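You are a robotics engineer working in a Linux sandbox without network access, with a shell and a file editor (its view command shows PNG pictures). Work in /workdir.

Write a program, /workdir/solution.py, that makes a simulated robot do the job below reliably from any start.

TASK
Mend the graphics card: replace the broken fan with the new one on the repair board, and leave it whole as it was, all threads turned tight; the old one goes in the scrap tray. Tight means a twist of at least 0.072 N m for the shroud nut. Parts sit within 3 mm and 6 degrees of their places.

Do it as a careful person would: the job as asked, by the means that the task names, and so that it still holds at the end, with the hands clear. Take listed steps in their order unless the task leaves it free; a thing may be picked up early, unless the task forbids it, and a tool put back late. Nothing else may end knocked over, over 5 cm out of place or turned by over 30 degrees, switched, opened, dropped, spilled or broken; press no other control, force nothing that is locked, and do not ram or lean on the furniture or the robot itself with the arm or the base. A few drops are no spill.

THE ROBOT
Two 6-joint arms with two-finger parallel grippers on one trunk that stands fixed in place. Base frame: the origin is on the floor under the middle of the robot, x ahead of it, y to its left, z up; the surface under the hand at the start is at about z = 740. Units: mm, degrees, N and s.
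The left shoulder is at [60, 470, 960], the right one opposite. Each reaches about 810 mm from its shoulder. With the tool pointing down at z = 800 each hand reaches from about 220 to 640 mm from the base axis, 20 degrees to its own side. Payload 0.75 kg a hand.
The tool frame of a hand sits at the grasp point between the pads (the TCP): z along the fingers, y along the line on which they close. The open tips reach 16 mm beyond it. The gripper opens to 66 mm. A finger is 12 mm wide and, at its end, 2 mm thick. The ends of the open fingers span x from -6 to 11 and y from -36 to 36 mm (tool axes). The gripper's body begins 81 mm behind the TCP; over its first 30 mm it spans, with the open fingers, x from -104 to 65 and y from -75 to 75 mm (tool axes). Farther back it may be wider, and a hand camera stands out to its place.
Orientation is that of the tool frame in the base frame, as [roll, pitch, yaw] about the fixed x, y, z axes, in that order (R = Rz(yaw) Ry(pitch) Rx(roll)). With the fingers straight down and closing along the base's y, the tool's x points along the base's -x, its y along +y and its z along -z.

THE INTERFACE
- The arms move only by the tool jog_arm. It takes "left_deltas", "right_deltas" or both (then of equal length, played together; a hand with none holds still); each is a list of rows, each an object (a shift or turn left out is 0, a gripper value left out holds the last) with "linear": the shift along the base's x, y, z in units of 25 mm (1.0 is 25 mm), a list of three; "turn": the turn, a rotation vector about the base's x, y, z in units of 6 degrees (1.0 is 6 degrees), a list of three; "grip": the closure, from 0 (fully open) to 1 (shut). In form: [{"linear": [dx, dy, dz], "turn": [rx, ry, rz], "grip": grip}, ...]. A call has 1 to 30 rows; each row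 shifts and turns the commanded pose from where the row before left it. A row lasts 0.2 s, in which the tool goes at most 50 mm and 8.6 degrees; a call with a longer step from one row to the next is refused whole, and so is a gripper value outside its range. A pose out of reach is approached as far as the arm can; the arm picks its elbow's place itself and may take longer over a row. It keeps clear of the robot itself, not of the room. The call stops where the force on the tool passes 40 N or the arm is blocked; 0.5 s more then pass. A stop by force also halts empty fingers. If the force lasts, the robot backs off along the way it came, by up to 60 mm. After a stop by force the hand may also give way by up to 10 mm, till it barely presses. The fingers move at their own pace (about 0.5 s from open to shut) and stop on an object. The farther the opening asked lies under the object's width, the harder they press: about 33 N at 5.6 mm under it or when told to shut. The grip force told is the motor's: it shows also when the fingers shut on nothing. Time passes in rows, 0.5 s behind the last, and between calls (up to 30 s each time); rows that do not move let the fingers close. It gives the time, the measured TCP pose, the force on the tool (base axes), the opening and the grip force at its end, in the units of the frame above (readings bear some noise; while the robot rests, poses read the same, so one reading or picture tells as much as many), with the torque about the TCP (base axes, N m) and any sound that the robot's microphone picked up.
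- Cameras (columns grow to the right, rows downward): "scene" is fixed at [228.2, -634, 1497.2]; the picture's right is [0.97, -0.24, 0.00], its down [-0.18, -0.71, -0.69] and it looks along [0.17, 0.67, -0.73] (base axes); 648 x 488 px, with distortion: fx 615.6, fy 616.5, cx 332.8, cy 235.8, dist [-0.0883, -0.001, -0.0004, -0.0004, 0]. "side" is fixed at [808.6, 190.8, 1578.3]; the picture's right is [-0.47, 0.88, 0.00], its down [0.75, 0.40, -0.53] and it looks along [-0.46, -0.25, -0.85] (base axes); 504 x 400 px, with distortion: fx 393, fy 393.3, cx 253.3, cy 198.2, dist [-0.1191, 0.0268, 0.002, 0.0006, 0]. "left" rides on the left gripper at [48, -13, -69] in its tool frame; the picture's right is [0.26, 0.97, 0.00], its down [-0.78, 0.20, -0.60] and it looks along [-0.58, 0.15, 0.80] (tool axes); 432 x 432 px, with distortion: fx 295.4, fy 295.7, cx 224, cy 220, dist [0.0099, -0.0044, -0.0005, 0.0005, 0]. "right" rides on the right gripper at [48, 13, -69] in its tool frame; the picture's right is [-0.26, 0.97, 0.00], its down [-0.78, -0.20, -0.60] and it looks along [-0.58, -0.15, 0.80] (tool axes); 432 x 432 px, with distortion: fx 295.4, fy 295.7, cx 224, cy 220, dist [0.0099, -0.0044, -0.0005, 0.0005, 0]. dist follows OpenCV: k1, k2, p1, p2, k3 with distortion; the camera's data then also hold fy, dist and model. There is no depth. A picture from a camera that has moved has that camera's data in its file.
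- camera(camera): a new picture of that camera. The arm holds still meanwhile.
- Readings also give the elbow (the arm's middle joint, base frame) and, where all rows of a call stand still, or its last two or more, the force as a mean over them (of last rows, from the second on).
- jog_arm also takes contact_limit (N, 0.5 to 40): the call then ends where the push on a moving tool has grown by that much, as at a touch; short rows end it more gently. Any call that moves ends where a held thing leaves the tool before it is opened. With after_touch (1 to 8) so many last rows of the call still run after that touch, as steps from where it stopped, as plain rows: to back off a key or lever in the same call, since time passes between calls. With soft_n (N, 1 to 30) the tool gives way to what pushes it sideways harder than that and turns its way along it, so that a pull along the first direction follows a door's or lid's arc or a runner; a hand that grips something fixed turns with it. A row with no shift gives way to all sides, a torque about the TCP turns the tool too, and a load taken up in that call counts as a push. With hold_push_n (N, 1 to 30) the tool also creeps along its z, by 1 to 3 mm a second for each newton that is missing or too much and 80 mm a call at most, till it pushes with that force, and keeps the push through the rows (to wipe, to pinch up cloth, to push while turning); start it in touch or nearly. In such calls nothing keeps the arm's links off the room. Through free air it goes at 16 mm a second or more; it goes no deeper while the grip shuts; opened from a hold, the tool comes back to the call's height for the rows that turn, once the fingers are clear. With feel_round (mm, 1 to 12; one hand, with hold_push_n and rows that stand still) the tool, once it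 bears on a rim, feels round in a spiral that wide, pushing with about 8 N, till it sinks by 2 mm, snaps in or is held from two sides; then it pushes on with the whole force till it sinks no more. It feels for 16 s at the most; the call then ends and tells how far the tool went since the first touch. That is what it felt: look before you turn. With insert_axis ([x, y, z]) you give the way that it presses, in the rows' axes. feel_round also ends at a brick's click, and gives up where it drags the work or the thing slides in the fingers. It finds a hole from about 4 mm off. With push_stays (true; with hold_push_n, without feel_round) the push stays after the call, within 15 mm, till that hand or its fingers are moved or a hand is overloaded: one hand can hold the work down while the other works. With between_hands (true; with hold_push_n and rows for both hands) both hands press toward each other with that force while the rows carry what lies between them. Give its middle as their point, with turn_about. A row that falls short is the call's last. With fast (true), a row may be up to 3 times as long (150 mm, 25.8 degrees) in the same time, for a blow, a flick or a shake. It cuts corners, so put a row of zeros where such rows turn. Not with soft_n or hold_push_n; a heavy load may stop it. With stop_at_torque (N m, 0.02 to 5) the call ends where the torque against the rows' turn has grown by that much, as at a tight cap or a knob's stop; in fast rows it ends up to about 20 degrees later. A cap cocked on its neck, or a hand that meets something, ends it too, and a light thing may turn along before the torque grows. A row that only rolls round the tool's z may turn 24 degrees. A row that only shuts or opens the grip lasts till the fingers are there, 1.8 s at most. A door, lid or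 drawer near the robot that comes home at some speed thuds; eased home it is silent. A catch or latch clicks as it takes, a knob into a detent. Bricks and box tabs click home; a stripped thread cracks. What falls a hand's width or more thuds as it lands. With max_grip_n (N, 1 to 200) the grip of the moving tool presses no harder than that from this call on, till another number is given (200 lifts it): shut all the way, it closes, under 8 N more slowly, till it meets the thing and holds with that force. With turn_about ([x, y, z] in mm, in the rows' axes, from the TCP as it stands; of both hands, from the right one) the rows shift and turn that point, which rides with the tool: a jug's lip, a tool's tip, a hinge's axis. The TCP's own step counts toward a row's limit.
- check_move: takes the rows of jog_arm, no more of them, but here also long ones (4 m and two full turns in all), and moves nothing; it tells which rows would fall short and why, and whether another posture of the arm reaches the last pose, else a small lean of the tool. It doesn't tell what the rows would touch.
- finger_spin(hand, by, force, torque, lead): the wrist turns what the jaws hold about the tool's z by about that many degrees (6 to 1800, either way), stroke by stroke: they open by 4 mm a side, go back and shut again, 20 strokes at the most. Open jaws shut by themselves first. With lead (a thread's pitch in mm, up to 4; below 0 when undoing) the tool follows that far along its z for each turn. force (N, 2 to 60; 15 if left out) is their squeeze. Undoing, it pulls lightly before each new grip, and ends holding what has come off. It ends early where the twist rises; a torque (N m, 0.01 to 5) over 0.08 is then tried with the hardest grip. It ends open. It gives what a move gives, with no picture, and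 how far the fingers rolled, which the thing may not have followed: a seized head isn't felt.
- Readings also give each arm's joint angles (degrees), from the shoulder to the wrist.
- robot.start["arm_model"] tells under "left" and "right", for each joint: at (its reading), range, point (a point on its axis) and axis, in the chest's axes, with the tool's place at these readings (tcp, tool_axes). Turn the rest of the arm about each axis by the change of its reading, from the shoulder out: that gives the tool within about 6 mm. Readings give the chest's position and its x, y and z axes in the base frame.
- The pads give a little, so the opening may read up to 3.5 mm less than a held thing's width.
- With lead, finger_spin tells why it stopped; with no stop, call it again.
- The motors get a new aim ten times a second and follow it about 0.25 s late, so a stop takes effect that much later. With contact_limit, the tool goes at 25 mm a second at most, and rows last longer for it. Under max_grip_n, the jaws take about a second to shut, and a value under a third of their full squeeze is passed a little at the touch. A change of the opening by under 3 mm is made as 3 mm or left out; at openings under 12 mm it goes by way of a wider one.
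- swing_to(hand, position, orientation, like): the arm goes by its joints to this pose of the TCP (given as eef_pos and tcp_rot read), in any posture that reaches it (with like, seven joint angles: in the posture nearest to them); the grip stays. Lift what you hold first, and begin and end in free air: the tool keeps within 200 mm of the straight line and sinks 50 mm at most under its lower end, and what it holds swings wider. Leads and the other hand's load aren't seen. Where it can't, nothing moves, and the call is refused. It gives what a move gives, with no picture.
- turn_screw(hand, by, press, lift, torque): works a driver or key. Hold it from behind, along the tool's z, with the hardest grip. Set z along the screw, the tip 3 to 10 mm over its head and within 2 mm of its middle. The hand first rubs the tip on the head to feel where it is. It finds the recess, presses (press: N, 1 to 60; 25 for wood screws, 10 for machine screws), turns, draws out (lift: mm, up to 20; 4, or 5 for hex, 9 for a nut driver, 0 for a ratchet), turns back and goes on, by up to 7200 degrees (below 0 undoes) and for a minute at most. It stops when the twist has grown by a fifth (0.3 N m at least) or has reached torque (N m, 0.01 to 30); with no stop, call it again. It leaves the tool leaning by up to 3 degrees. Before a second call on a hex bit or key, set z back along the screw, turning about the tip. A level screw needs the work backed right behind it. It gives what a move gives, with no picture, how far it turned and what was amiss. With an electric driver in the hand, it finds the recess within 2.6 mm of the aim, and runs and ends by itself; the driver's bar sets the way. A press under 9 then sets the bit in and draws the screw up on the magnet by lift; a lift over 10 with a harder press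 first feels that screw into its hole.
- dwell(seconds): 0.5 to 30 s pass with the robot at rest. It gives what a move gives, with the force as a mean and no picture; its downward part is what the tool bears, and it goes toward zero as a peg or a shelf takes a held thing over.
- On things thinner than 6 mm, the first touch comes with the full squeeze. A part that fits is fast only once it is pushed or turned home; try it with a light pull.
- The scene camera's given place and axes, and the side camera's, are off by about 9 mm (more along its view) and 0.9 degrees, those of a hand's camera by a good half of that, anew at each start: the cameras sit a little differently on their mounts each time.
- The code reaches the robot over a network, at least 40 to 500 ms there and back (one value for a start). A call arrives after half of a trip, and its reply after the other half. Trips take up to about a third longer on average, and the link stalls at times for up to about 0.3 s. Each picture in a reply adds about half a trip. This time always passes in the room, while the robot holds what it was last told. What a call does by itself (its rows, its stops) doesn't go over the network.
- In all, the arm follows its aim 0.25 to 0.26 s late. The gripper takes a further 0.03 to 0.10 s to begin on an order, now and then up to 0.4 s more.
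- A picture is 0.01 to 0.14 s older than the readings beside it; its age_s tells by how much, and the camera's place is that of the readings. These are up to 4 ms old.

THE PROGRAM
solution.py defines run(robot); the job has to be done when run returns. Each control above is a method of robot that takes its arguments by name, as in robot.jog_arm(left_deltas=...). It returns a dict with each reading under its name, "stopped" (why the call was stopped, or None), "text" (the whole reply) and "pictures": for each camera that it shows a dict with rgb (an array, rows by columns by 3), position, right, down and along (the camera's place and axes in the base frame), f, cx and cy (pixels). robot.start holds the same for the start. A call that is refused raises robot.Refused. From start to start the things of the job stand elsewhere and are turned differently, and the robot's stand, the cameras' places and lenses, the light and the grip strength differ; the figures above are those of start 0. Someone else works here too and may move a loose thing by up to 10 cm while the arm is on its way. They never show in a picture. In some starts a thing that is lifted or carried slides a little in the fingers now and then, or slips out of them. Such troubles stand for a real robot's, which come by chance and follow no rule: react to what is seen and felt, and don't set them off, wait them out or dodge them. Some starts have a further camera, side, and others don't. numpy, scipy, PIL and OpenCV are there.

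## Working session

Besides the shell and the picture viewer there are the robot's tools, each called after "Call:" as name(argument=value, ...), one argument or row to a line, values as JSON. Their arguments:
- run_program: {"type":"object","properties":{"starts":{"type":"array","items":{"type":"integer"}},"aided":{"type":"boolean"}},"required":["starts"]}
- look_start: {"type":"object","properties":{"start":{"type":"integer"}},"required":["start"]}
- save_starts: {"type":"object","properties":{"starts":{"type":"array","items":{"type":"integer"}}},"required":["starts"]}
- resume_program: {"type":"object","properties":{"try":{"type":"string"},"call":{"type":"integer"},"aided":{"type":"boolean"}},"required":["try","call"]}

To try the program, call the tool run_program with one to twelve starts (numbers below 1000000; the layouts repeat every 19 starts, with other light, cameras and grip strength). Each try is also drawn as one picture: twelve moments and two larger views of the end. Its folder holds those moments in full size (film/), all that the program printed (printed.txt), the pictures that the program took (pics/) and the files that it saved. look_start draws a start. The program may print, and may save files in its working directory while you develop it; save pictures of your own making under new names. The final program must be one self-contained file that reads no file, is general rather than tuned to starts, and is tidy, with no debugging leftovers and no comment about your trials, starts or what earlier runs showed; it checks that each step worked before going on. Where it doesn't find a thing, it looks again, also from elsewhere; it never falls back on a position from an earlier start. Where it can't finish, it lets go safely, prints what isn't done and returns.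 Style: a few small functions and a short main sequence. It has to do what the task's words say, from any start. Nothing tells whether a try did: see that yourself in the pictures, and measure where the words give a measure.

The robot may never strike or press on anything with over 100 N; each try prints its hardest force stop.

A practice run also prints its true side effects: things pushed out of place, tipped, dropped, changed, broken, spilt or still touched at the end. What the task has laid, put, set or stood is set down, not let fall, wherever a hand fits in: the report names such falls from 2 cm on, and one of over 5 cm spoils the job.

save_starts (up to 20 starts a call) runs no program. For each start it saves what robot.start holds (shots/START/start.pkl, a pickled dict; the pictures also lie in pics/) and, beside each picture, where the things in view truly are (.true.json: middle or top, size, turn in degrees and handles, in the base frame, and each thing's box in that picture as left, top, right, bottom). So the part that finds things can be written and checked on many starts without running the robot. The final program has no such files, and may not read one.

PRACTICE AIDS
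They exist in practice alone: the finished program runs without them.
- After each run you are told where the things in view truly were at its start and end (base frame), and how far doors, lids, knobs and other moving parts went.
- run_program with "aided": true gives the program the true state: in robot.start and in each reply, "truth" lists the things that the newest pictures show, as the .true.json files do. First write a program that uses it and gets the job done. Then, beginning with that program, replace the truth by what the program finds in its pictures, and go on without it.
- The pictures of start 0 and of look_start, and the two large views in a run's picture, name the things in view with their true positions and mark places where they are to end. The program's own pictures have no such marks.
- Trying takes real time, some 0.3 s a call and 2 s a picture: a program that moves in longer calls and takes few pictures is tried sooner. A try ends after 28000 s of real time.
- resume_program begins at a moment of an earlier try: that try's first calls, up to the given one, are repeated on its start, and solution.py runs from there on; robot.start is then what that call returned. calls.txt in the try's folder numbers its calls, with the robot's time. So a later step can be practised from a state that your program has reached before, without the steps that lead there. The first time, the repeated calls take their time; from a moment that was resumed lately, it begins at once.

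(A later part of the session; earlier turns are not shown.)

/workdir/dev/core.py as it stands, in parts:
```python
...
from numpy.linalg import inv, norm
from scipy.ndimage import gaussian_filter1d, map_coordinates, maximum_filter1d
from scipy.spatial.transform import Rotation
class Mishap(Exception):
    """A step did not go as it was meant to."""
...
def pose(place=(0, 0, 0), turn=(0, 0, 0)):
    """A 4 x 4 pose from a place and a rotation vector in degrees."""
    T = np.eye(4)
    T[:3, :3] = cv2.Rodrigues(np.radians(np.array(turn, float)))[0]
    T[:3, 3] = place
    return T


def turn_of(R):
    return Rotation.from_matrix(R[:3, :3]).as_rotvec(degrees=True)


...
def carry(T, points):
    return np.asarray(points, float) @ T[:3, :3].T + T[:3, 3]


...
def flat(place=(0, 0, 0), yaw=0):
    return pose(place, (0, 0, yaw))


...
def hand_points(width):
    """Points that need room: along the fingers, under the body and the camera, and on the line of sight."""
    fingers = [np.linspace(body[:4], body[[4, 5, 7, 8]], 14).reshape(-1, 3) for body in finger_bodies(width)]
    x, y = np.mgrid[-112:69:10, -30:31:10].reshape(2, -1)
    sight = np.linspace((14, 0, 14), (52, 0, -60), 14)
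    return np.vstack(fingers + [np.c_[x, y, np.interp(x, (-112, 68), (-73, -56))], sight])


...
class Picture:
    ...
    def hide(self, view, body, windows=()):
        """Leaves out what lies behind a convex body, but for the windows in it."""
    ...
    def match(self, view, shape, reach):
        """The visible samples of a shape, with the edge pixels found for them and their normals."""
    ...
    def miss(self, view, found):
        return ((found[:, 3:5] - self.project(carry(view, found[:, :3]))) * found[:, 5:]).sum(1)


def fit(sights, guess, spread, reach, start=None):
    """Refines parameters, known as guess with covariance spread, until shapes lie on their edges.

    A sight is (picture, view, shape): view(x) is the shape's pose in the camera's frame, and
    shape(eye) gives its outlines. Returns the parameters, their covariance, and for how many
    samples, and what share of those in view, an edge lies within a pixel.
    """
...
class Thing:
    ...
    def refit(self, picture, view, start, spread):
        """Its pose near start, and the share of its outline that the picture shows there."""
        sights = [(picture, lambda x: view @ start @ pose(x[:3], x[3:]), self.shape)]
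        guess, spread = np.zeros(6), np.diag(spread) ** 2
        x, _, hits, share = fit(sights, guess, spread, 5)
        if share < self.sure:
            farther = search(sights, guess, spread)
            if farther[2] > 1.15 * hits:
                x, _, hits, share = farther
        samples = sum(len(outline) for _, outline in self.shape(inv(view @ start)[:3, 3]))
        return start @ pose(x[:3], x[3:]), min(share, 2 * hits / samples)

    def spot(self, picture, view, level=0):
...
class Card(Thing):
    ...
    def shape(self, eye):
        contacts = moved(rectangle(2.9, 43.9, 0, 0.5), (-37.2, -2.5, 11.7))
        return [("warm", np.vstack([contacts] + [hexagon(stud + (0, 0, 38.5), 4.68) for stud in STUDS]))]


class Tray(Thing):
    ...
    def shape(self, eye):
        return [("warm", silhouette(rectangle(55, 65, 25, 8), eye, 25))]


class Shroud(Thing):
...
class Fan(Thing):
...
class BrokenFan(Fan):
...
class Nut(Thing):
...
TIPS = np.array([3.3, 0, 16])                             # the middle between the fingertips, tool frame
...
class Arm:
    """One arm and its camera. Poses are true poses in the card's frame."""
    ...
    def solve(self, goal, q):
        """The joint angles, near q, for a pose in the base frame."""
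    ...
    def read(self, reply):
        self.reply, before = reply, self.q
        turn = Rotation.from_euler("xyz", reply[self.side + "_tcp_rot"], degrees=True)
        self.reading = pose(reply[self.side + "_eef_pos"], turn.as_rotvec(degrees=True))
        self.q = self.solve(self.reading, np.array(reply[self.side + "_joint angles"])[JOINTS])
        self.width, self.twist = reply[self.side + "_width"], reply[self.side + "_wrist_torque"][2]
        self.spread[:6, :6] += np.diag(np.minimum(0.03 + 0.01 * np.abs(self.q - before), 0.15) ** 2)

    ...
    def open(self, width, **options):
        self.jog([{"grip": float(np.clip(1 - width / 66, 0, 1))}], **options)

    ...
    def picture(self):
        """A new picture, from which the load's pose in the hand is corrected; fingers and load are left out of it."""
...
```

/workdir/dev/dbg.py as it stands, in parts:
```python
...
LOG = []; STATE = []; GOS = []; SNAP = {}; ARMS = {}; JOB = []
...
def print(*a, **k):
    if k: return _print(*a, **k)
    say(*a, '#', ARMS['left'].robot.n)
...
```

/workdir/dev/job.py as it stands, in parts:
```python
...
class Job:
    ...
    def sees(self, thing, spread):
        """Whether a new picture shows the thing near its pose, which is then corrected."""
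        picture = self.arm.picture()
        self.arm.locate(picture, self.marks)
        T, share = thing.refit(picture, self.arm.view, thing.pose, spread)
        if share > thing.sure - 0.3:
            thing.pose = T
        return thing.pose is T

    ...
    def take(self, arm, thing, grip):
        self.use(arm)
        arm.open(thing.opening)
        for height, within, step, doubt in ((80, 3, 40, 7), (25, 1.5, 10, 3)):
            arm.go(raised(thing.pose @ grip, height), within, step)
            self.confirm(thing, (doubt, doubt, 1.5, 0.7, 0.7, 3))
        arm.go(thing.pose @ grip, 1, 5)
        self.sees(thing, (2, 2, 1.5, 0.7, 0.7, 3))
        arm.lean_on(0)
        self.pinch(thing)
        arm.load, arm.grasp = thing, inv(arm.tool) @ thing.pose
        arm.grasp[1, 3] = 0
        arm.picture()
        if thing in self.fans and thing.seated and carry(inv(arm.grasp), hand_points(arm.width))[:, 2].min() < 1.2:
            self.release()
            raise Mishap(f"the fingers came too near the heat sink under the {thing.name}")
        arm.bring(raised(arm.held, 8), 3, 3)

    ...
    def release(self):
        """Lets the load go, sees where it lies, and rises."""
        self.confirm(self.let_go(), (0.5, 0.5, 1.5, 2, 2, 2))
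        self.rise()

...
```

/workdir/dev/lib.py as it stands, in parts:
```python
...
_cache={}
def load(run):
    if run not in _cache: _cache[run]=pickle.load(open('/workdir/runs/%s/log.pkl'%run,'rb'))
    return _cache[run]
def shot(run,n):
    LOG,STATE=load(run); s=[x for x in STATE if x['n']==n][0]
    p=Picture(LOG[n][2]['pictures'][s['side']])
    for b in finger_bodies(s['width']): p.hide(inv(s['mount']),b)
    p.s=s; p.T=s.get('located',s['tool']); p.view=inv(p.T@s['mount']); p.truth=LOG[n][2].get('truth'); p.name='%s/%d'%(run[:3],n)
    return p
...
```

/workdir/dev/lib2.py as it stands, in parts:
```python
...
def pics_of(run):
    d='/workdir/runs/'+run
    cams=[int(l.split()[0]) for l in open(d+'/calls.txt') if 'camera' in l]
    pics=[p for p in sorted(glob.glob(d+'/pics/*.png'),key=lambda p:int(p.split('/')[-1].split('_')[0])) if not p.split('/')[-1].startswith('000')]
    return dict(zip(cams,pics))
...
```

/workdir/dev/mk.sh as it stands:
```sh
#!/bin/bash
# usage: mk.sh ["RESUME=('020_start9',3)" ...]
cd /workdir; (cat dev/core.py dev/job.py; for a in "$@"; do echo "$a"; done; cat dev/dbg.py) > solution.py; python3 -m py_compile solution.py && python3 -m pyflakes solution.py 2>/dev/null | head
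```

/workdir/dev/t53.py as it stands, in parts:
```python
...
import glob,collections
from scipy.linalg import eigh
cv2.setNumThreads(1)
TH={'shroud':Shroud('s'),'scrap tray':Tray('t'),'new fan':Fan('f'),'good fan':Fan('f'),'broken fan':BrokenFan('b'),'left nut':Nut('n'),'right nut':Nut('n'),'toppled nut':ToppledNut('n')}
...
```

```bash
cd /workdir/dev && for f in ../runs/043*/log.txt; do echo $f | cut -c9-21; grep -h -E "tips|choose .* 32" $f | grep -v nut | sed 's/np.int64//; s/.cramped., //' | paste - - | cut -c1-150 | grep -E "fan"; done; python3 - <<'EOF'
exec(open('/workdir/dev/lib2.py').read())
# run 040 (no relaxing): camera shift over single-call pinches
for r in ('040',):
    Z=[]
    for d in sorted(glob.glob('/workdir/runs/%s_*'%r)):
        PP=pics_of(d.split('/')[-1]); P={n:np.array(json.load(open(p[:-3]+'json'))['position']) for n,p in PP.items()}
        z=[(n,round(float(P[n+2][2]-P[n][2]),1)) for n in P if n+2 in P and n>200 and n<400 and abs(P[n+2][2]-P[n][2])<8 and norm(P[n+2]-P[n])<9 and P[n][2]<875]
        print(d[-3:],z[:7])
EOF
```

```text
043_start225/
  choose broken fan 32 ('right', 0, 0, 4, (0))	  tips broken fan 7.1 sank [0.28 1.1  3.  ]
  choose new fan 32 ('left', 0, 0, 0, 0)	  tips new fan 2.2 sank [-0.74  0.53  0.03]
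043_start226/
  choose broken fan 32 ('right', 0, 0, 8, (0))	  tips broken fan 5.5 sank [0.36 1.21 0.21]
  choose new fan 32 ('left', 0, 0, 0, (0))	  tips new fan 2.2 sank [-0.29  0.11 -1.13]
043_start227/
  choose broken fan 32 ('left', 0, 0, 0, (0))	  tips broken fan 2.4 sank [ 0.3  1.1 -0.3]
  choose broken fan 32 ('right', 0, 0, 0, (0))	  tips broken fan 3.1 sank [0.2  0.3  0.49]
  choose new fan 32 ('left', 0, 0, 0, (0))	  tips new fan 3.0 sank [ 0.1   0.21 -0.  ]
043_start228/
  choose broken fan 32 ('right', 0, 0, 12, (0))	  tips broken fan 1.7 sank [ 0.81 -0.31 -1.1 ]
  choose new fan 32 ('left', 0, 0, 8, 0)	  tips new fan 3.1 sank [ 0.22 -0.69  0.3 ]
043_start229/
  choose broken fan 32 ('right', 0, 0, 0, (0))	  tips broken fan 5.0 sank [-0.36 -0.33  1.03]
  choose new fan 32 ('left', 0, 0, 0, 0)	  tips new fan 3.0 sank [ 0.58  0.16 -0.27]
043_start230/
  choose broken fan 32 ('right', 0, 0, 0, (0))	  tips broken fan 4.0 sank [ 0.2 -0.1 -0.2]
  choose new fan 32 ('left', 0, 0, 0, 0)	  tips new fan 2.5 sank [-0.61  0.8  -0.1 ]
  choose new fan 32 ('right', 0, 0, 0, 0)	  choose new fan 32 ('right', 0, 0, 8, 0)
  tips new fan 2.0 sank [-0.    0.79  1.5 ]	  choose shroud 32 ('right', 0, 0, 0, (0))
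043_start231/
  choose broken fan 32 ('right', 0, 0, 12, (0))	  tips broken fan 7.2 sank [-0.2   3.88  2.99]
  choose new fan 32 ('left', 0, 0, 12, 0)	  tips new fan 2.7 sank [ 0.51 -0.49  0.31]
043_start232/
  choose broken fan 32 ('left', 0, 0, 0, (0))	  tips broken fan 3.5 sank [-0.12 -0.7   0.48]
  choose broken fan 32 ('right', 0, 0, 0, (0))	  tips broken fan 5.6 sank [0.1 0.3 2.2]
  choose new fan 32 ('left', 0, 0, 0, 0)	  tips new fan 3.3 sank [ 0.1 -0.  -0. ]
043_start233/
  choose broken fan 32 ('right', 0, 0, 16, (0))	  tips broken fan 1.6 sank [-0.49  0.9  -0.5 ]
  choose new fan 32 ('left', 0, 0, 0, (0))	  tips new fan 3.9 sank [ 0.59 -0.63  0.13]
043_start234/
  choose broken fan 32 ('right', 0, 0, 0, (0))	  tips broken fan 4.4 sank [0.19 0.71 0.08]
  choose new fan 32 ('left', 0, 0, 12, 0)	  tips new fan 2.8 sank [0.32 0.22 0.41]
043_start305/
  choose broken fan 32 ('right', 0, 0, 0, (0))	  tips broken fan 3.3 sank [-0.95 -0.33 -0.94]
  choose new fan 32 ('left', 0, 0, 0, 0)	  tips new fan 3.1 sank [-0.27  0.99 -0.01]
043_start309/
  choose broken fan 32 ('right', 0, 0, 12, (0))	  tips broken fan 2.9 sank [-0.1   0.61  2.91]
  choose new fan 32 ('left', 0, 0, 0, (0))	  tips new fan 2.5 sank [ 0.68 -0.91  0.03]
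300 [(247, -0.1), (283, 1.7), (316, -0.1), (349, -0.3), (384, 0.2)]
301 [(245, -1.8), (277, -0.4), (313, -0.7), (364, -0.1), (395, -0.2)]
302 [(247, -0.7), (276, -0.2), (307, -0.6), (356, -0.4), (386, 3.1), (394, 4.6)]
303 [(244, -0.6), (273, -0.3), (305, -0.3), (338, -0.5), (369, -1.0)]
304 [(243, 0.3), (275, 0.9), (308, 0.5), (345, 0.0), (384, -0.1)]
305 [(246, -0.6), (279, 0.0), (309, 0.6), (343, -0.4), (381, 0.7)]
306 [(246, -0.7), (276, 0.0), (309, 0.0), (352, -0.1), (385, 0.5)]
307 [(243, -1.6), (276, 0.6), (308, 0.0), (346, 0.0), (377, -0.1)]
308 [(239, -1.5), (266, -0.4), (309, -0.8), (338, -0.1), (367, -0.9), (397, -0.1)]
309 [(243, -1.9), (273, -3.5), (297, -1.4), (305, -1.8), (313, -4.0), (321, -1.5), (329, -6.6)]
310 [(254, 0.1), (283, -1.1), (317, 0.1), (352, 0.0), (397, 0.1)]
311 [(255, 0.0), (282, -0.8), (317, -0.2), (351, 0.3), (385, -0.2)]
```

```bash
cd /workdir/dev && cat > t55.py <<'EOF'
exec(open('/workdir/dev/lib.py').read())
import re
for st in sys.argv[2:]:
    run=sys.argv[1]+'_start'+st; LOG,STATE=load(run); print(run)
    k=[i for i,s in enumerate(STATE) if s['load']=='broken fan'][0]; s=STATE[k]; side=s['side']
    for n in range(STATE[k-2]['n']-1,s['n']+2):
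        name,a,r=LOG[n]
        if name=='camera':
            S=[x for x in STATE if x['n']==n][0]; T=S.get('located',S['tool']); F=T@S['mount']@S['fits'][0][1]
            print('   ',n,'cam tips',carry(S['tool'],TIPS),'located',carry(T,TIPS),'fan',F[:3,3],turn_of(F),'low %.1f'%carry(inv(F)@T,hand_points(S['width']))[:,2].min())
        else: print('   ',n,len(a.get(side+'_deltas',[])),r[side+'_eef_pos'],r[side+'_tcp_rot'],r[side+'_joint angles'],r[side+'_width'],r[side+'_ft_force'])
    _cache.clear()
EOF
python3 t55.py 043 309 225 231 233 228
```

```text
043_start309
    284 2 [391.5, 57.3, 823.8] [-178.1, 13.3, -88.0] [55.8, 58.0, 0.0, 41.7, 6.7, 68.6, -37.8] 62.4 [4.1, 4.8, -3.9]
    285 cam tips [ 0.33 30.1  58.41] located [ 0.76 29.78 58.65] fan [-0.42 30.51 27.17] [ 0.56  0.26 -0.11] low 30.4
    286 7 [392.1, 59.3, 802.3] [-178.0, 13.6, -87.6] [55.9, 59.8, 0.0, 42.4, 7.0, 65.8, -38.5] 62.4 [0.7, 1.5, 4.1]
    287 3 [390.3, 56.7, 793.4] [-178.2, 13.3, -87.8] [55.9, 59.8, 0.0, 44.0, 7.0, 64.5, -38.5] 62.4 [5.6, 10.1, -1.3]
    288 2 [391.7, 59.0, 800.9] [-178.0, 13.6, -87.7] [55.9, 59.8, 0.0, 42.7, 7.0, 65.6, -38.5] 62.4 [-1.1, -1.3, 0.1]
    289 2 [389.9, 57.5, 794.6] [-178.3, 13.5, -87.9] [55.9, 59.8, 0.0, 43.9, 7.2, 64.6, -38.5] 62.4 [-1.1, -1.8, 0.7]
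    290 cam tips [-0.91 30.01 29.49] located [-1.3  29.64 29.8 ] fan [-0.43 30.76 26.84] [ 0.63  0.38 -0.05] low 1.9
    291 3 [389.5, 57.5, 796.2] [-178.5, 13.5, -87.8] [55.9, 59.8, 0.0, 43.6, 7.3, 65.0, -38.6] 62.4 [-5.7, -6.3, -1.0]
    292 1 [389.8, 58.1, 797.5] [-178.4, 13.6, -87.7] [55.9, 59.8, 0.0, 43.4, 7.3, 65.2, -38.7] 49.2 [-4.7, -6.7, -0.8]
    293 cam tips [-1.44 30.28 32.7 ] located [-1.44 30.28 32.7 ] fan [-1.48 30.5  28.6 ] [0.29 0.62 0.15] low 2.9
    294 4 [390.9, 58.9, 805.3] [-178.3, 13.9, -87.6] [55.8, 59.2, 0.0, 43.0, 7.5, 65.8, -38.8] 49.2 [8.8, 13.1, -5.7]
043_start225
    276 2 [395.5, 2.9, 818.4] [-179.0, 2.9, -91.2] [54.4, 54.1, 0.0, 49.4, 0.8, 73.7, -34.6] 62.1 [-4.0, -3.5, 1.4]
    277 cam tips [ 1.01 30.4  55.04] located [ 0.98 29.99 55.77] fan [-0.01 30.82 26.45] [-0.06 -0.02  0.1 ] low 28.8
    278 7 [394.9, 3.4, 793.4] [-179.3, 2.8, -91.3] [54.4, 56.3, 0.0, 50.0, 1.0, 71.0, -34.6] 62.1 [1.3, 1.6, 3.4]
    279 cam tips [ 0.38 30.45 30.77] located [ 0.72 30.57 30.86] fan [ 0.04 30.85 26.35] [ 0.04 -0.07  0.14] low 4.1
    280 4 [395.0, 3.8, 795.7] [-179.4, 2.6, -91.3] [54.4, 56.4, 0.0, 49.3, 1.0, 71.9, -34.6] 62.1 [-7.7, -10.1, -1.1]
    281 1 [395.2, 4.5, 796.4] [-179.3, 2.8, -91.3] [54.4, 56.4, 0.0, 49.2, 1.1, 71.8, -34.6] 49.2 [5.0, 7.1, -0.3]
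    282 cam tips [ 1.   31.67 33.86] located [ 1.   31.67 33.86] fan [ 1.   31.16 26.34] [-0.1  -0.22 -0.4 ] low 7.1
    283 4 [394.8, 4.5, 802.2] [-179.4, 2.4, -91.3] [54.5, 56.2, 0.0, 48.5, 0.9, 73.1, -34.5] 49.2 [6.0, 8.8, -4.8]
043_start231
    281 2 [443.2, 4.3, 820.2] [-179.2, 11.9, -92.1] [48.8, 56.1, 0.0, 45.9, 7.4, 68.4, -41.2] 62.1 [12.7, 16.2, -2.6]
    282 cam tips [ 0.44 31.29 55.11] located [ 0.59 31.16 55.35] fan [ 0.06 31.04 25.79] [-0.12 -0.02  0.02] low 28.4
    283 6 [441.7, 3.6, 795.3] [-179.4, 11.9, -91.9] [48.8, 57.6, 0.0, 47.7, 7.7, 65.2, -41.9] 62.1 [1.6, 1.7, 3.1]
    284 2 [443.0, 4.4, 795.8] [-179.2, 12.0, -91.8] [48.8, 57.8, 0.0, 47.2, 7.7, 65.3, -41.9] 62.1 [-10.2, -12.0, 0.7]
    285 cam tips [ 0.45 31.28 30.94] located [ 0.46 31.26 31.27] fan [ 0.06 31.12 25.69] [0.06 0.05 0.11] low 4.4
    286 3 [444.1, 5.7, 799.6] [-179.2, 12.0, -91.7] [48.8, 58.0, 0.0, 46.1, 7.6, 66.2, -41.9] 62.1 [-7.7, -9.0, -0.3]
    287 1 [442.8, 8.3, 798.8] [-179.0, 12.4, -91.6] [49.0, 58.0, 0.0, 46.4, 7.7, 65.5, -41.9] 49.0 [7.4, 9.3, 0.4]
    288 cam tips [ 0.32 35.26 34.26] located [ 0.32 35.26 34.26] fan [ 0.34 32.13 25.75] [-0.01 -0.04 -0.04] low 7.2
    289 4 [443.4, 9.2, 807.1] [-179.0, 12.3, -91.6] [49.1, 57.9, 0.0, 44.9, 7.5, 67.2, -41.5] 49.0 [1.3, 0.4, -6.5]
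043_start233
    283 6 [391.6, 56.0, 825.6] [-177.9, 17.1, -88.0] [55.0, 54.2, 0.0, 49.4, 9.7, 61.7, -40.2] 62.4 [0.6, 1.7, 2.2]
    284 cam tips [-0.12 31.19 58.65] located [ 0.69 30.72 58.79] fan [-0.   30.95 25.96] [-0.08 -0.02 -0.3 ] low 31.3
    285 7 [391.1, 54.3, 796.8] [-178.1, 16.6, -88.1] [55.1, 56.5, 0.0, 50.5, 9.7, 58.9, -40.5] 62.4 [-0.5, -2.9, 2.9]
    286 2 [390.7, 55.8, 796.6] [-178.2, 16.5, -88.0] [55.2, 56.9, 0.0, 49.6, 9.7, 59.5, -40.5] 62.4 [-7.6, -12.7, 1.4]
    287 cam tips [-0.34 30.25 29.81] located [-0.26 30.03 30.03] fan [ 0.   30.93 25.96] [ 0.2  -0.04 -0.26] low 2.7
    288 3 [390.6, 56.8, 796.1] [-178.3, 16.7, -88.1] [55.2, 57.0, 0.0, 49.6, 9.9, 59.2, -40.5] 62.4 [4.7, 5.9, -1.4]
    289 1 [390.2, 56.7, 796.1] [-178.3, 16.6, -88.1] [55.2, 57.0, 0.0, 49.6, 9.8, 59.3, -40.5] 49.1 [3.5, 4.0, 0.5]
    290 cam tips [-0.78 30.96 29.53] located [-0.78 30.96 29.53] fan [-0.71 30.79 26.44] [ 0.02 -0.05 -0.32] low 1.6
    291 4 [392.2, 58.6, 804.1] [-178.1, 16.7, -88.1] [55.2, 57.0, 0.0, 48.1, 9.6, 60.6, -40.1] 49.1 [11.8, 15.0, -4.5]
043_start228
    273 7 [441.8, 0.6, 820.9] [-179.3, 11.2, -87.1] [48.6, 56.1, 0.0, 45.5, 7.7, 69.9, -46.4] 62.1 [0.5, 0.6, 2.3]
    274 cam tips [-0.68 30.87 58.74] located [-0.21 31.02 59.02] fan [-0.07 30.91 26.2 ] [ 0.08 -0.04 -0.02] low 31.6
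    275 7 [441.5, 0.9, 792.0] [-179.7, 11.0, -87.2] [48.6, 58.7, 0.0, 46.0, 8.0, 67.3, -46.8] 62.1 [-3.3, -5.2, 2.3]
    276 cam tips [-0.55 31.23 30.13] located [-0.74 30.71 30.63] fan [-0.2  30.67 26.51] [ 0.12 -0.01 -0.24] low 2.8
    277 4 [441.8, 0.7, 791.0] [-179.6, 11.0, -87.2] [48.6, 58.7, 0.0, 46.3, 8.0, 67.0, -46.8] 62.1 [6.3, 6.2, -1.2]
    278 1 [442.3, 0.6, 790.9] [-179.5, 11.1, -87.2] [48.5, 58.7, 0.0, 46.3, 8.0, 66.8, -46.9] 49.2 [9.2, 9.6, -0.1]
    279 cam tips [ 0.12 30.44 29.54] located [ 0.12 30.44 29.54] fan [ 0.13 30.33 26.73] [ 0.15 -0.02 -0.01] low 1.7
    280 4 [443.8, 2.4, 799.3] [-179.1, 11.5, -87.1] [48.5, 58.2, 0.0, 45.8, 7.9, 67.3, -46.8] 49.2 [10.9, 11.4, -4.2]
```

```bash
cd /workdir/dev && cat > t56.py <<'EOF'
exec(open('/workdir/dev/lib.py').read())
run,side,a,b=sys.argv[1],sys.argv[2],int(sys.argv[3]),int(sys.argv[4]); LOG,STATE=load(run)
class R: start=LOG[0][2]
A=Arm(R,side); C=None
for n,(name,k,r) in enumerate(LOG[:b+1]):
    if name=='swing_to' and k['hand']==side: C=pose(k['position'],Rotation.from_euler('xyz',k['orientation'],degrees=True).as_rotvec(degrees=True))
    if name=='jog_arm' and side+'_deltas' in k and C is not None:
        Q=[]
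        if n>=a: A.read(r)
        for row in k[side+'_deltas']:
            p=C[:3,3]+25*np.array(row.get('linear',(0,0,0))); C=pose(turn=6*np.array(row.get('turn',(0,0,0))))@C; C[:3,3]=p
            if n>=a: Q.append(A.solve(C,A.q))
        if n>=a: print(n,len(Q),'cmd',Q[-1],'q',A.q,'lead',Q[-1]-A.q,r[side+'_ft_force'])
EOF
python3 t56.py 043_start225 right 270 286; python3 t56.py 043_start231 right 276 290; python3 t56.py 043_start309 right 280 294
```

```text
270 1 cmd [ 42.39  52.2   43.49  -1.13  81.74 -46.27] q [ 42.47  54.61  44.15  -1.33  81.82 -45.88] lead [-0.07 -2.42 -0.66  0.2  -0.08 -0.38] [1.0, 1.1, -5.9]
271 1 cmd [ 42.39  52.2   43.49  -1.13  81.74 -46.27] q [ 42.46  54.72  43.94  -1.26  81.99 -45.9 ] lead [-0.07 -2.52 -0.45  0.13 -0.25 -0.37] [2.6, 2.3, -5.3]
272 5 cmd [ 54.48  50.99  42.61   1.23  82.21 -34.43] q [ 54.81  51.6   43.2    1.03  82.45 -34.32] lead [-0.33 -0.6  -0.59  0.2  -0.24 -0.1 ] [-9.7, -12.2, -0.3]
273 2 cmd [ 54.06  51.14  43.43   0.85  81.62 -34.5 ] q [ 54.3   51.44  43.96   0.87  81.73 -34.32] lead [-0.25 -0.3  -0.53 -0.01 -0.12 -0.18] [1.3, 2.9, 3.6]
275 7 cmd [ 54.28  53.59  49.06   0.92  73.55 -34.98] q [ 54.3   53.93  48.99   0.88  74.08 -34.73] lead [-0.02 -0.35  0.07  0.04 -0.52 -0.24] [1.5, 1.3, 2.7]
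276 2 cmd [ 54.41  53.69  49.26   0.89  73.46 -34.54] q [ 54.37  54.01  49.53   0.82  73.55 -34.66] lead [ 0.05 -0.32 -0.26  0.07 -0.09  0.11] [-4.0, -3.5, 1.4]
278 7 cmd [ 54.45  55.94  49.87   1.2   70.81 -35.  ] q [ 54.38  56.21  50.13   1.03  70.99 -34.65] lead [ 0.07 -0.27 -0.27  0.17 -0.18 -0.35] [1.3, 1.6, 3.4]
280 4 cmd [ 54.32  55.03  49.63   1.08  70.9  -34.75] q [ 54.41  56.35  49.39   0.99  71.81 -34.61] lead [-0.09 -1.32  0.24  0.09 -0.91 -0.14] [-7.7, -10.1, -1.1]
281 1 cmd [ 54.32  55.03  49.63   1.08  70.9  -34.75] q [ 54.42  56.27  49.42   1.02  71.64 -34.6 ] lead [-0.1  -1.24  0.21  0.06 -0.75 -0.15] [5.0, 7.1, -0.3]
283 4 cmd [ 54.36  53.57  48.32   1.05  72.63 -34.61] q [ 54.5   56.13  48.54   0.86  73.05 -34.46] lead [-0.14 -2.56 -0.22  0.19 -0.42 -0.16] [6.0, 8.8, -4.8]
284 7 cmd [ 54.18  51.26  46.9    1.39  76.23 -34.7 ] q [ 54.44  54.11  46.72   1.1   77.06 -34.32] lead [-0.25 -2.84  0.18  0.3  -0.83 -0.37] [1.0, 1.2, -4.9]
286 2 cmd [ 53.3   48.77  51.74   1.67  73.52 -35.79] q [ 53.28  51.33  51.22   1.55  74.29 -35.52] lead [ 0.02 -2.56  0.52  0.11 -0.77 -0.27] [11.2, 14.1, -2.5]
276 1 cmd [ 57.24  39.61  66.86   1.21  66.22 -31.01] q [ 57.32  41.57  67.82   1.52  65.92 -31.04] lead [-0.08 -1.95 -0.96 -0.3   0.29  0.04] [3.7, 6.5, -3.2]
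277 4 cmd [ 48.67  52.98  39.56   7.12  76.82 -40.09] q [ 48.4   52.32  42.79   7.11  75.69 -39.91] lead [ 0.26  0.67 -3.24  0.01  1.13 -0.18] [-10.8, -12.2, -1.8]
278 2 cmd [ 48.98  53.42  39.14   7.02  77.1  -39.91] q [ 48.78  52.86  42.01   7.2   75.88 -40.12] lead [ 0.2   0.56 -2.87 -0.18  1.23  0.22] [-11.0, -11.8, -0.8]
280 7 cmd [ 49.01  56.44  45.07   7.41  69.07 -41.53] q [ 48.86  56.94  44.91   7.27  69.71 -41.21] lead [ 0.16 -0.5   0.16  0.13 -0.64 -0.33] [1.5, 2.2, 3.9]
281 2 cmd [ 48.86  53.82  45.67   7.52  68.37 -41.61] q [ 48.85  56.12  45.84   7.33  68.45 -41.14] lead [ 0.01 -2.3  -0.17  0.19 -0.08 -0.47] [12.7, 16.2, -2.6]
283 6 cmd [ 48.94  57.72  46.65   7.73  65.57 -41.95] q [ 48.85  57.7   47.61   7.72  65.28 -41.89] lead [ 0.09  0.02 -0.95  0.01  0.28 -0.06] [1.6, 1.7, 3.1]
284 2 cmd [ 48.93  58.03  45.01   7.27  66.31 -41.49] q [ 48.83  57.91  47.11   7.63  65.38 -41.94] lead [ 0.1   0.11 -2.1  -0.37  0.93  0.44] [-10.2, -12.0, 0.7]
286 3 cmd [ 48.91  56.91  45.71   7.47  65.88 -41.8 ] q [ 48.83  58.15  45.88   7.59  66.37 -41.9 ] lead [ 0.08 -1.24 -0.18 -0.12 -0.49  0.1 ] [-7.7, -9.0, -0.3]
287 1 cmd [ 48.91  56.91  45.71   7.47  65.88 -41.8 ] q [ 49.06  58.13  46.14   7.71  65.68 -41.85] lead [-0.15 -1.22 -0.44 -0.24  0.2   0.04] [7.4, 9.3, 0.4]
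289 4 cmd [ 49.14  55.48  43.88   7.38  67.35 -41.4 ] q [ 49.09  57.91  44.94   7.55  67.17 -41.58] lead [ 0.05 -2.43 -1.05 -0.17  0.18  0.18] [1.3, 0.4, -6.5]
290 6 cmd [ 49.06  53.69  41.63   7.14  71.33 -40.82] q [ 49.09  56.1   42.73   7.25  71.21 -40.79] lead [-0.03 -2.4  -1.1  -0.11  0.12 -0.02] [0.7, 0.8, -4.8]
280 11 cmd [ 56.22  56.23  34.18   6.43  77.89 -36.55] q [ 56.31  56.94  34.71   6.21  78.05 -36.56] lead [-0.09 -0.72 -0.53  0.22 -0.16  0.01] [-8.4, -11.0, -0.2]
281 2 cmd [ 55.78  54.13  34.57   6.55  77.23 -36.7 ] q [ 55.85  56.82  34.85   6.47  77.47 -36.47] lead [-0.07 -2.69 -0.28  0.09 -0.25 -0.23] [1.4, 2.6, -4.8]
283 6 cmd [ 55.92  57.2   42.21   6.86  67.9  -38.02] q [ 55.86  58.24  42.29   6.83  68.07 -37.83] lead [ 0.06 -1.04 -0.09  0.03 -0.16 -0.2 ] [3.4, 4.9, 1.2]
284 2 cmd [ 55.98  55.29  41.45   6.59  68.26 -37.93] q [ 55.86  57.89  41.9    6.69  68.48 -37.79] lead [ 0.12 -2.6  -0.45 -0.1  -0.22 -0.14] [4.1, 4.8, -3.9]
286 7 cmd [ 55.95  58.82  43.3    7.21  64.95 -38.83] q [ 55.86  59.8   42.36   7.01  65.88 -38.55] lead [ 0.1  -0.97  0.95  0.2  -0.93 -0.28] [0.7, 1.5, 4.1]
287 3 cmd [ 55.95  58.08  44.09   7.33  64.4  -38.86] q [ 55.88  59.79  44.06   7.03  64.52 -38.54] lead [ 0.07 -1.71  0.02  0.31 -0.12 -0.31] [5.6, 10.1, -1.3]
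288 2 cmd [ 55.9   58.07  43.14   7.39  64.92 -38.86] q [ 55.88  59.72  42.77   7.    65.52 -38.47] lead [ 0.02 -1.65  0.36  0.39 -0.6  -0.4 ] [-1.1, -1.3, 0.1]
289 2 cmd [ 55.89  58.75  43.86   7.46  64.62 -38.9 ] q [ 55.89  59.72  43.99   7.22  64.55 -38.49] lead [-0.   -0.97 -0.13  0.25  0.06 -0.41] [-1.1, -1.8, 0.7]
291 3 cmd [ 55.88  57.93  44.07   7.37  64.28 -38.69] q [ 55.86  59.67  43.78   7.4   64.95 -38.66] lead [ 0.02 -1.74  0.28 -0.04 -0.67 -0.03] [-5.7, -6.3, -1.0]
292 1 cmd [ 55.88  57.93  44.07   7.37  64.28 -38.69] q [ 55.87  59.65  43.59   7.39  65.04 -38.72] lead [ 0.01 -1.72  0.48 -0.02 -0.76  0.03] [-4.7, -6.7, -0.8]
294 4 cmd [ 55.86  56.4   43.12   7.41  65.81 -38.65] q [ 55.79  59.16  43.07   7.49  65.76 -38.82] lead [ 0.07 -2.76  0.05 -0.08  0.05  0.16] [8.8, 13.1, -5.7]
```

```bash
cd /workdir/dev && python3 - <<'EOF'
s=open('core.py').read()
def rep(a,b):
    global s
    assert s.count(a)==1,a
    s=s.replace(a,b)
rep('''from scipy.ndimage''','''from scipy.linalg import eigh
from scipy.ndimage''')
rep('''* found[:, 5:]).sum(1)

''','''* found[:, 5:]).sum(1)

    def weakest(self, view, shape):
        """The share of a shape's edges that show, across the direction in which it is least."""
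        found = self.match(view, shape, 2)
        normals, hit = found[:, 5:], np.abs(self.miss(view, found)) < 1
        return eigh(normals[hit].T @ normals[hit], normals.T @ normals + np.eye(2) / 2)[0][0]

''')
rep('''        samples = sum(len(outline) for _, outline in self.shape(inv(view @ start)[:3, 3]))
        return start @ pose(x[:3], x[3:]), min(share, 2 * hits / samples)
''','''        T = start @ pose(x[:3], x[3:])
        samples = sum(len(outline) for _, outline in self.shape(inv(view @ T)[:3, 3]))
        return T, min(share, 2 * hits / samples, picture.weakest(view @ T, self.shape) + 0.2)
''')
open('core.py','w').write(s)
s=open('job.py').read()
rep('''        if thing in self.fans and thing.seated and carry(inv(arm.grasp), hand_points(arm.width))[:, 2].min() < 1.2:
            self.release()
            raise Mishap(f"the fingers came too near the heat sink under the {thing.name}")
''','''        depth = carry(inv(arm.grasp), hand_points(arm.width))[:, 2].min()
        if thing in self.fans and abs(depth - thing.depth) > 2.9:
            self.release()
            raise Mishap(f"the fingers took the {thing.name} too high, or too near what lies under it")
''')
open('job.py','w').write(s)
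EOF
cat > t57.py <<'EOF'
# how often is a moved thing taken for one that is still there?
exec(open('/workdir/dev/lib.py').read())
import glob,collections
cv2.setNumThreads(1)
TH={'shroud':Shroud('s'),'scrap tray':Tray('t'),'new fan':Fan('f'),'broken fan':BrokenFan('b'),'left nut':Nut('n'),'right nut':Nut('n')}
R=collections.defaultdict(list); rng=np.random.default_rng(int(sys.argv[1]))
for d in sorted(glob.glob('/workdir/runs/043*'))[int(sys.argv[1])::2]:
    run=d.split('/')[-1]; LOG,STATE=load(run)
    for s in STATE:
        if not 0<len(s['fits'])<3 or s['n']<240 or ('231' in run and s['n']>346): continue
        p=shot(run,s['n'])
        for name,V,share in s['fits']:
            if name not in TH: continue
            t=TH[name]
            if name==s['load']: p.hide(V,t.corners,t.windows); continue
            if share<t.sure or (inv(p.view)@V)[2,3]>8: continue
            for k in range(1 if 'nut' in name else 3):
                long=rng.choice([-1,1])*rng.uniform(12,100); side=rng.uniform(-12,12)
                S=flat((side,long,0) if name=='shroud' or rng.random()<.5 else (long,side,0)); dd=rng.choice([3,7])
                T,sh=t.refit(p,V,S,(dd,dd,1.5,.7,.7,3))
                if norm(T[:2,3])>3: R[name.split()[-1]].append((round(sh,2),*T[:2,3].round().tolist()))
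    _cache.clear()
for k,v in R.items(): print(k,len(v),[tuple(map(float,x)) for x in sorted(v)[::-1][:10]])
EOF
export OMP_NUM_THREADS=1 OPENBLAS_NUM_THREADS=1; time (python3 t57.py 0 > a.txt & python3 t57.py 1 > b.txt; wait); cat a.txt b.txt
```

```text
shroud 60 [(0.47, 0.0, -62.0), (0.47, 0.0, -62.0), (0.47, -0.0, -62.0), (0.46, 0.0, 62.0), (0.46, 0.0, 62.0), (0.46, 0.0, 62.0), (0.46, -0.0, -62.0), (0.44, -0.0, 62.0), (0.43, -0.0, -69.0), (0.41, -0.0, -70.0)]
tray 35 [(0.76, 0.0, -23.0), (0.58, 11.0, -1.0), (0.48, -0.0, -38.0), (0.4, -17.0, -1.0), (0.33, 86.0, -0.0), (0.32, 55.0, -2.0), (0.3, 88.0, -0.0), (0.3, 85.0, -0.0), (0.3, -17.0, -1.0), (0.3, -80.0, 0.0)]
fan 79 [(0.4, 0.0, 40.0), (0.36, 40.0, -0.0), (0.35, -40.0, -0.0), (0.32, -40.0, 0.0), (0.31, -40.0, -0.0), (0.27, -0.0, 16.0), (0.27, -40.0, -0.0), (0.26, -0.0, 16.0), (0.26, -0.0, -27.0), (0.26, -17.0, 0.0)]
nut 30 [(0.25, 10.0, -52.0), (0.25, 10.0, -53.0), (0.24, 1.0, -100.0), (0.17, 3.0, -61.0), (0.15, -3.0, -52.0), (0.13, 19.0, 12.0), (0.12, 94.0, -1.0), (0.1, 11.0, -46.0), (0.09, 6.0, 36.0), (0.0, 100.0, 9.0)]
shroud 62 [(0.48, 0.0, -62.0), (0.48, 0.0, -62.0), (0.48, 0.0, -62.0), (0.47, 0.0, 62.0), (0.47, 0.0, 62.0), (0.47, 0.0, -62.0), (0.46, 0.0, 62.0), (0.46, -0.0, -62.0), (0.46, -0.0, -70.0), (0.43, -0.0, 70.0)]
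tray 33 [(0.57, 0.0, -39.0), (0.38, 0.0, -69.0), (0.34, 83.0, -1.0), (0.33, -0.0, 37.0), (0.33, -0.0, -58.0), (0.33, 0.0, -60.0), (0.32, 84.0, -0.0), (0.32, 65.0, 0.0), (0.32, 0.0, -50.0), (0.32, 0.0, -78.0)]
fan 98 [(0.41, -0.0, -40.0), (0.4, 0.0, 40.0), (0.39, -0.0, 40.0), (0.39, -40.0, 0.0), (0.32, 0.0, -40.0), (0.31, 0.0, -40.0), (0.28, -0.0, 40.0), (0.28, 0.0, 16.0), (0.28, -16.0, 0.0), (0.26, 16.0, -1.0)]
nut 39 [(0.32, 5.0, -102.0), (0.22, -0.0, 73.0), (0.19, 1.0, 89.0), (0.19, -0.0, 65.0), (0.16, -9.0, -70.0), (0.15, 9.0, -51.0), (0.12, 91.0, -4.0), (0.1, 5.0, -54.0), (0.08, -12.0, -20.0), (0.07, 41.0, -21.0)]
real	2m47.946s
user	5m11.998s
sys	0m1.053s
```

```bash
cd /workdir/dev && grep -B2 "refit scrap tray # [0-9]* 0\.[678]" ../runs/03[3789]*/log.txt ../runs/043*/log.txt | cut -c1-190 | grep -v "^--" | tail -36; sed -n '/STEP 3/,/STEP 4/p' ../runs/043_start227/log.txt | cut -c1-200 | sed -n 8,40p
```

```text
../runs/033_start100/log.txt-  held  broken fan # 262 1.00 by [ 0.    0.   -0.01 -0.    0.01  0.01] [(448, -217, 795, -90, 1)]
../runs/033_start100/log.txt-  locate right # 262 True 72 0.52 7 jump [-0.32 -0.71  0.08  0.03 -0.04 -0.09]
../runs/033_start100/log.txt:  refit scrap tray # 262 0.88 by [ 6.64  2.44  1.24  0.16 -0.04 -0.13] at [  60.04 -235.46   -0.22] [(453, -213, 760, -90, 0)]
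../runs/033_start110/log.txt-  refit broken fan # 279 0.97 by [ 0.43  0.06  0.29 -0.34 -0.29  0.04] at [  61.58 -234.82    5.28] [(403, -212, 758, -90, 0)]
../runs/033_start110/log.txt-  locate right # 282 True 152 0.58 7 jump [-3.25 -3.29  0.11 -0.02  0.1  -0.35]
../runs/033_start110/log.txt:  refit scrap tray # 282 0.89 by [-2.01 -1.96 -1.92  0.06  0.04 -0.37] at [  59.74 -237.2    -1.07] [(403, -213, 760, -90, 0)]
../runs/033_start114/log.txt-  held  broken fan # 272 0.99 by [ 0.01  0.01 -0.01  0.01 -0.01  0.  ] [(492, -264, 794, -90, 0)]
../runs/033_start114/log.txt-  locate right # 272 True 116 0.57 7 jump [ 0.17  0.17  0.19  0.01 -0.01  0.04]
../runs/033_start114/log.txt:  refit scrap tray # 272 0.83 by [10.68  1.09  0.4   0.24  0.16 -0.29] at [  59.25 -235.55   -0.13] [(503, -263, 760, -90, 0)]
../runs/033_start115/log.txt-  held  broken fan # 268 0.98 by [ 0.    0.   -0.01  0.   -0.02 -0.  ] [(472, -255, 795, -90, 0)]
../runs/033_start115/log.txt-  locate right # 268 False 0 0.00 7 jump [0. 0. 0. 0. 0. 0.]
../runs/033_start115/log.txt:  refit scrap tray # 268 0.71 by [-18.02  -5.93   1.32   0.33   0.1    0.25] at [  63.65 -232.82   -1.4 ] [(453, -263, 760, -90, 0)]
../runs/033_start117/log.txt-  refit scrap tray # 32 1.00 by [ 1.14  1.86 -1.8  -0.46 -0.45  0.  ] at [  71.14 -234.14   -1.8 ] [(503, -263, 760, -90, 0)]
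../runs/033_start117/log.txt-  refit scrap tray # 32 0.49 by [ 0.58 -4.15 -3.63  1.62  0.57  1.17] at [-12.51  -2.16  -3.63] [(503, -263, 760, -90, 0)]
../runs/033_start117/log.txt:  refit scrap tray # 34 0.87 by [-1.3   1.42 -1.02  2.36  1.44  0.73] at [  69.85 -232.73   -2.84] [(503, -263, 760, -90, 0)]
../runs/033_start4/log.txt-  held  broken fan # 303 0.97 by [-0.01 -0.    0.01 -0.02  0.03  0.01] [(450, -165, 796, -90, 1)]
../runs/033_start4/log.txt-  locate right # 303 True 63 0.68 1 jump [-0.04 -0.26  0.18 -0.   -0.07 -0.01]
../runs/033_start4/log.txt:  refit scrap tray # 303 0.89 by [ 2.98  1.01  0.62  0.26 -0.11  0.04] at [  61.4  -235.98   -0.21] [(453, -163, 760, -90, 0)]
../runs/037_start205/log.txt-  held  broken fan # 290 0.95 by [-0.01  0.    0.01 -0.01  0.08  0.03] [(405, -213, 793, -90, 1)]
../runs/037_start205/log.txt-  locate right # 290 False 84 0.44 7 jump [0. 0. 0. 0. 0. 0.]
../runs/037_start205/log.txt:  refit scrap tray # 290 0.89 by [-1.68  0.09 -0.33  0.07  0.24 -0.17] at [  59.73 -235.09    0.2 ] [(403, -213, 760, -90, 0)]
../runs/037_start208/log.txt-  refit scrap tray # 41 1.00 by [-0.03  1.55 -0.07 -0.6  -1.11 -0.1 ] at [  62.97 -233.45   -0.07] [(453, -163, 760, -90, 0)]
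../runs/037_start208/log.txt-  refit scrap tray # 41 0.48 by [-1.41 -0.04 -0.16 -0.06 -0.16  1.07] at [-21.41  44.99  -0.16] [(453, -163, 760, -90, 0)]
../runs/037_start208/log.txt:  refit scrap tray # 43 0.80 by [-1.78 -0.84 -1.01  2.65  2.12  0.84] at [  61.21 -234.3    -1.11] [(453, -163, 760, -90, 0)]
../runs/037_start208/log.txt-  held  broken fan # 320 0.97 by [-0. -0.  0. -0. -0. -0.] [(452, -163, 797, -90, 0)]
../runs/037_start208/log.txt-  locate right # 320 True 78 0.61 1 jump [-0.06 -0.37  0.16 -0.   -0.05 -0.03]
../runs/037_start208/log.txt:  refit scrap tray # 320 0.78 by [-0.75 -2.53  0.5  -0.22  0.11  0.42] at [  60.5  -236.85   -0.69] [(453, -163, 760, -90, 0)]
../runs/043_start228/log.txt-  held  broken fan # 288 0.99 by [ 0.   -0.    0.   -0.02 -0.01 -0.01] [(501, -281, 795, -90, 0)]
../runs/043_start228/log.txt-  locate right # 288 False 117 0.45 7 jump [0. 0. 0. 0. 0. 0.]
../runs/043_start228/log.txt:  refit scrap tray # 288 0.88 by [1.95 2.81 0.07 0.07 0.26 0.04] at [  61.27 -232.7     0.52] [(503, -263, 760, -90, 0)]
rolled left # 181 tool [ -0.54 -69.18  66.11] roll -164.3 w 14.3 z 813.3 F [4.1, -5.8, 7.0] 0.01 [(393, 199, 758, 172, 0), (393, 3, 802, 118, 0)]
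rolled left # 190 tool [  0.67 -72.36  69.56] roll -164.6 w 14.3 z 816.8 F [3.4, -6.0, 5.5] 0.02 [(393, 198, 758, 172, 0), (393, 3, 803, 89, 0)]
rolled left # 191 tool [  0.15 -67.87  69.  ] roll 33.4 w 14.5 z 816.2 F [-5.5, 6.4, 2.0] -0.02 [(393, 198, 758, 172, 0), (394, 2, 803, -109, 0)]
pressed left # 192 load [  0.16 -66.27  49.51   0.79   0.17   0.82] roll 33.7 w 14.5 z 818.7 F [0.4, -1.0, -6.3] -0.04 [(393, 198, 758, 172, 0), (394, 3, 805, -108, 1)]
  held  right nut # 193 0.41 by [-0.05 -0.07 -0.44  1.03  0.03  0.  ] [(393, 198, 758, 172, 0), (394, 3, 805, -108, 1)]
  tips right nut 6.3 sank [  0.41   2.29 -13.17]
  refit shroud # 193 0.62 by [-0.17 -0.35  1.43 -0.93 -0.12 -0.08] at [-0.17 -0.35 29.43] [(393, 72, 784, -90, 1)]
pressed left # 194 load [ -0.6  -67.15  46.55   1.73   0.     0.83] roll 33.5 w 14.5 z 816.2 F [-2.9, 5.2, 11.1] -0.06 [(393, 198, 758, 172, 0), (393, 3, 803, -108, 0)]
  locate left # 198 True 73 0.91 1 jump [ 1.03  0.67  0.02 -0.02 -0.05  0.3 ]
  refit right nut # 198 0.69 by [ 0.31 -0.04 -0.75  1.15  1.53 -0.  ] at [ -0.29 -67.17  45.8 ] [(393, 198, 758, 172, 0), (393, 3, 803, -108, 0)]
the right nut hangs on its thread # 200
  locate left # 206 True 65 0.92 1 jump [-0.17 -0.08  0.09  0.   -0.   -0.01]
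  locate left # 208 True 58 0.88 1 jump [ 0.02 -0.42 -0.32 -0.    0.01 -0.01]
rolled left # 216 tool [  0.15 -68.13  63.82] roll -164.5 w 14.3 z 811.2 F [5.1, -6.6, 6.9] -0.04 [(393, 198, 758, 172, 0), (393, 3, 803, -140, 0)]
rolled left # 224 tool [  0.16 -68.73  63.62] roll -164.5 w 14.5 z 811.0 F [1.5, -0.5, 2.3] 0.01 [(393, 198, 758, 172, 0), (393, 3, 803, -172, 1)]
rolled left # 231 tool [  0.66 -68.62  63.9 ] roll -164.7 w 14.5 z 811.3 F [2.1, -2.0, 4.8] -0.04 [(393, 198, 758, 172, 0), (393, 4, 803, 157, 0)]
rolled left # 238 tool [ -0.15 -68.69  64.47] roll -164.7 w 14.3 z 811.9 F [5.5, -7.6, 7.4] -0.04 [(393, 198, 758, 172, 0), (393, 3, 803, 126, 0)]
rolled left # 245 tool [  0.35 -68.92  63.92] roll -164.7 w 14.3 z 811.3 F [1.3, -1.8, 1.2] 0.02 [(393, 198, 758, 172, 0), (393, 3, 803, 95, 0)]
rolled left # 254 tool [ -0.25 -69.01  65.9 ] roll -164.6 w 14.3 z 813.3 F [-2.9, 3.7, 0.3] 0.03 [(393, 198, 758, 172, 0), (393, 2, 804, 64, 4)]
rolled left # 262 tool [  0.45 -68.72  68.01] roll -164.8 w 14.3 z 815.4 F [-2.4, 3.7, 1.8] 0.01 [(393, 198, 758, 172, 0), (393, 3, 805, 34, 0)]
rolled left # 270 tool [  0.45 -69.21  67.09] roll 34.8 w 14.3 z 814.5 F [-5.7, 8.5, 1.4] -0.02 [(393, 198, 758, 172, 0), (393, 3, 803, 164, 0)]
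rolled left # 271 tool [  0.35 -69.11  67.09] roll 34.8 w 14.3 z 814.5 F [-6.1, 10.3, 0.2] -0.04 [(393, 198, 758, 172, 0), (393, 3, 803, 164, 0)]
pressed left # 272 load [  1.56 -70.99  52.38   0.05  -0.07   0.18] roll 34.5 w 14.3 z 821.8 F [0.1, -0.2, -3.7] 0.02 [(393, 198, 758, 172, 0), (394, 1, 811, 165, 0)]
  held  right nut # 273 0.46 by [ 0.34  0.24 -0.4   0.27  0.21  0.  ] [(393, 198, 758, 172, 0), (394, 2, 811, 165, 0)]
  tips right nut 6.3 sank [  0.71  -1.9  -11.07]
  refit shroud # 273 0.60 by [ 0.27 -0.42 -0.26 -0.12  0.72  0.02] at [ 0.27 -0.42 27.74] [(393, 71, 783, -90, 0)]
pressed left # 274 load [  1.16 -69.77  51.09   0.52   0.24   0.19] roll 34.5 w 14.3 z 820.9 F [11.0, -16.0, -2.6] 0.02 [(393, 198, 758, 172, 0), (393, 2, 810, 165, 0)]
  held  right nut # 275 0.43 by [ 0.05 -0.03 -0.12  0.36  0.06  0.  ] [(393, 198, 758, 172, 0), (393, 2, 810, 165, 0)]
  refit shroud # 275 0.60 by [ 0.22 -0.31 -0.2  -0.14  0.57  0.01] at [ 0.22 -0.31 27.8 ] [(393, 71, 783, -90, 0)]
pressed left # 276 load [  0.9  -69.34  52.57   0.78   0.3    0.19] roll 34.5 w 14.3 z 822.5 F [10.5, -16.1, -2.6] 0.04 [(393, 198, 758, 172, 0), (393, 3, 812, 165, 0)]
  held  right nut # 277 0.38 by [-0.01 -0.07  0.05 -0.45  0.02 -0.  ] [(393, 198, 758, 172, 0), (393, 3, 812, 165, 0)]
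  refit shroud # 277 0.62 by [ 0.16 -0.3  -0.23 -0.14  0.36  0.03] at [ 0.16 -0.3  27.77] [(393, 71, 783, -90, 0)]
  spot right nut [ 75. -15.]
```

```bash
cd /workdir/dev && sed -i 's/if share > thing.sure - 0.3:/if share > thing.sure - 0.27:/' job.py && cp core.py core_v10.py && cp job.py job_v10.py && ./mk.sh
```

```text
(no output)
```

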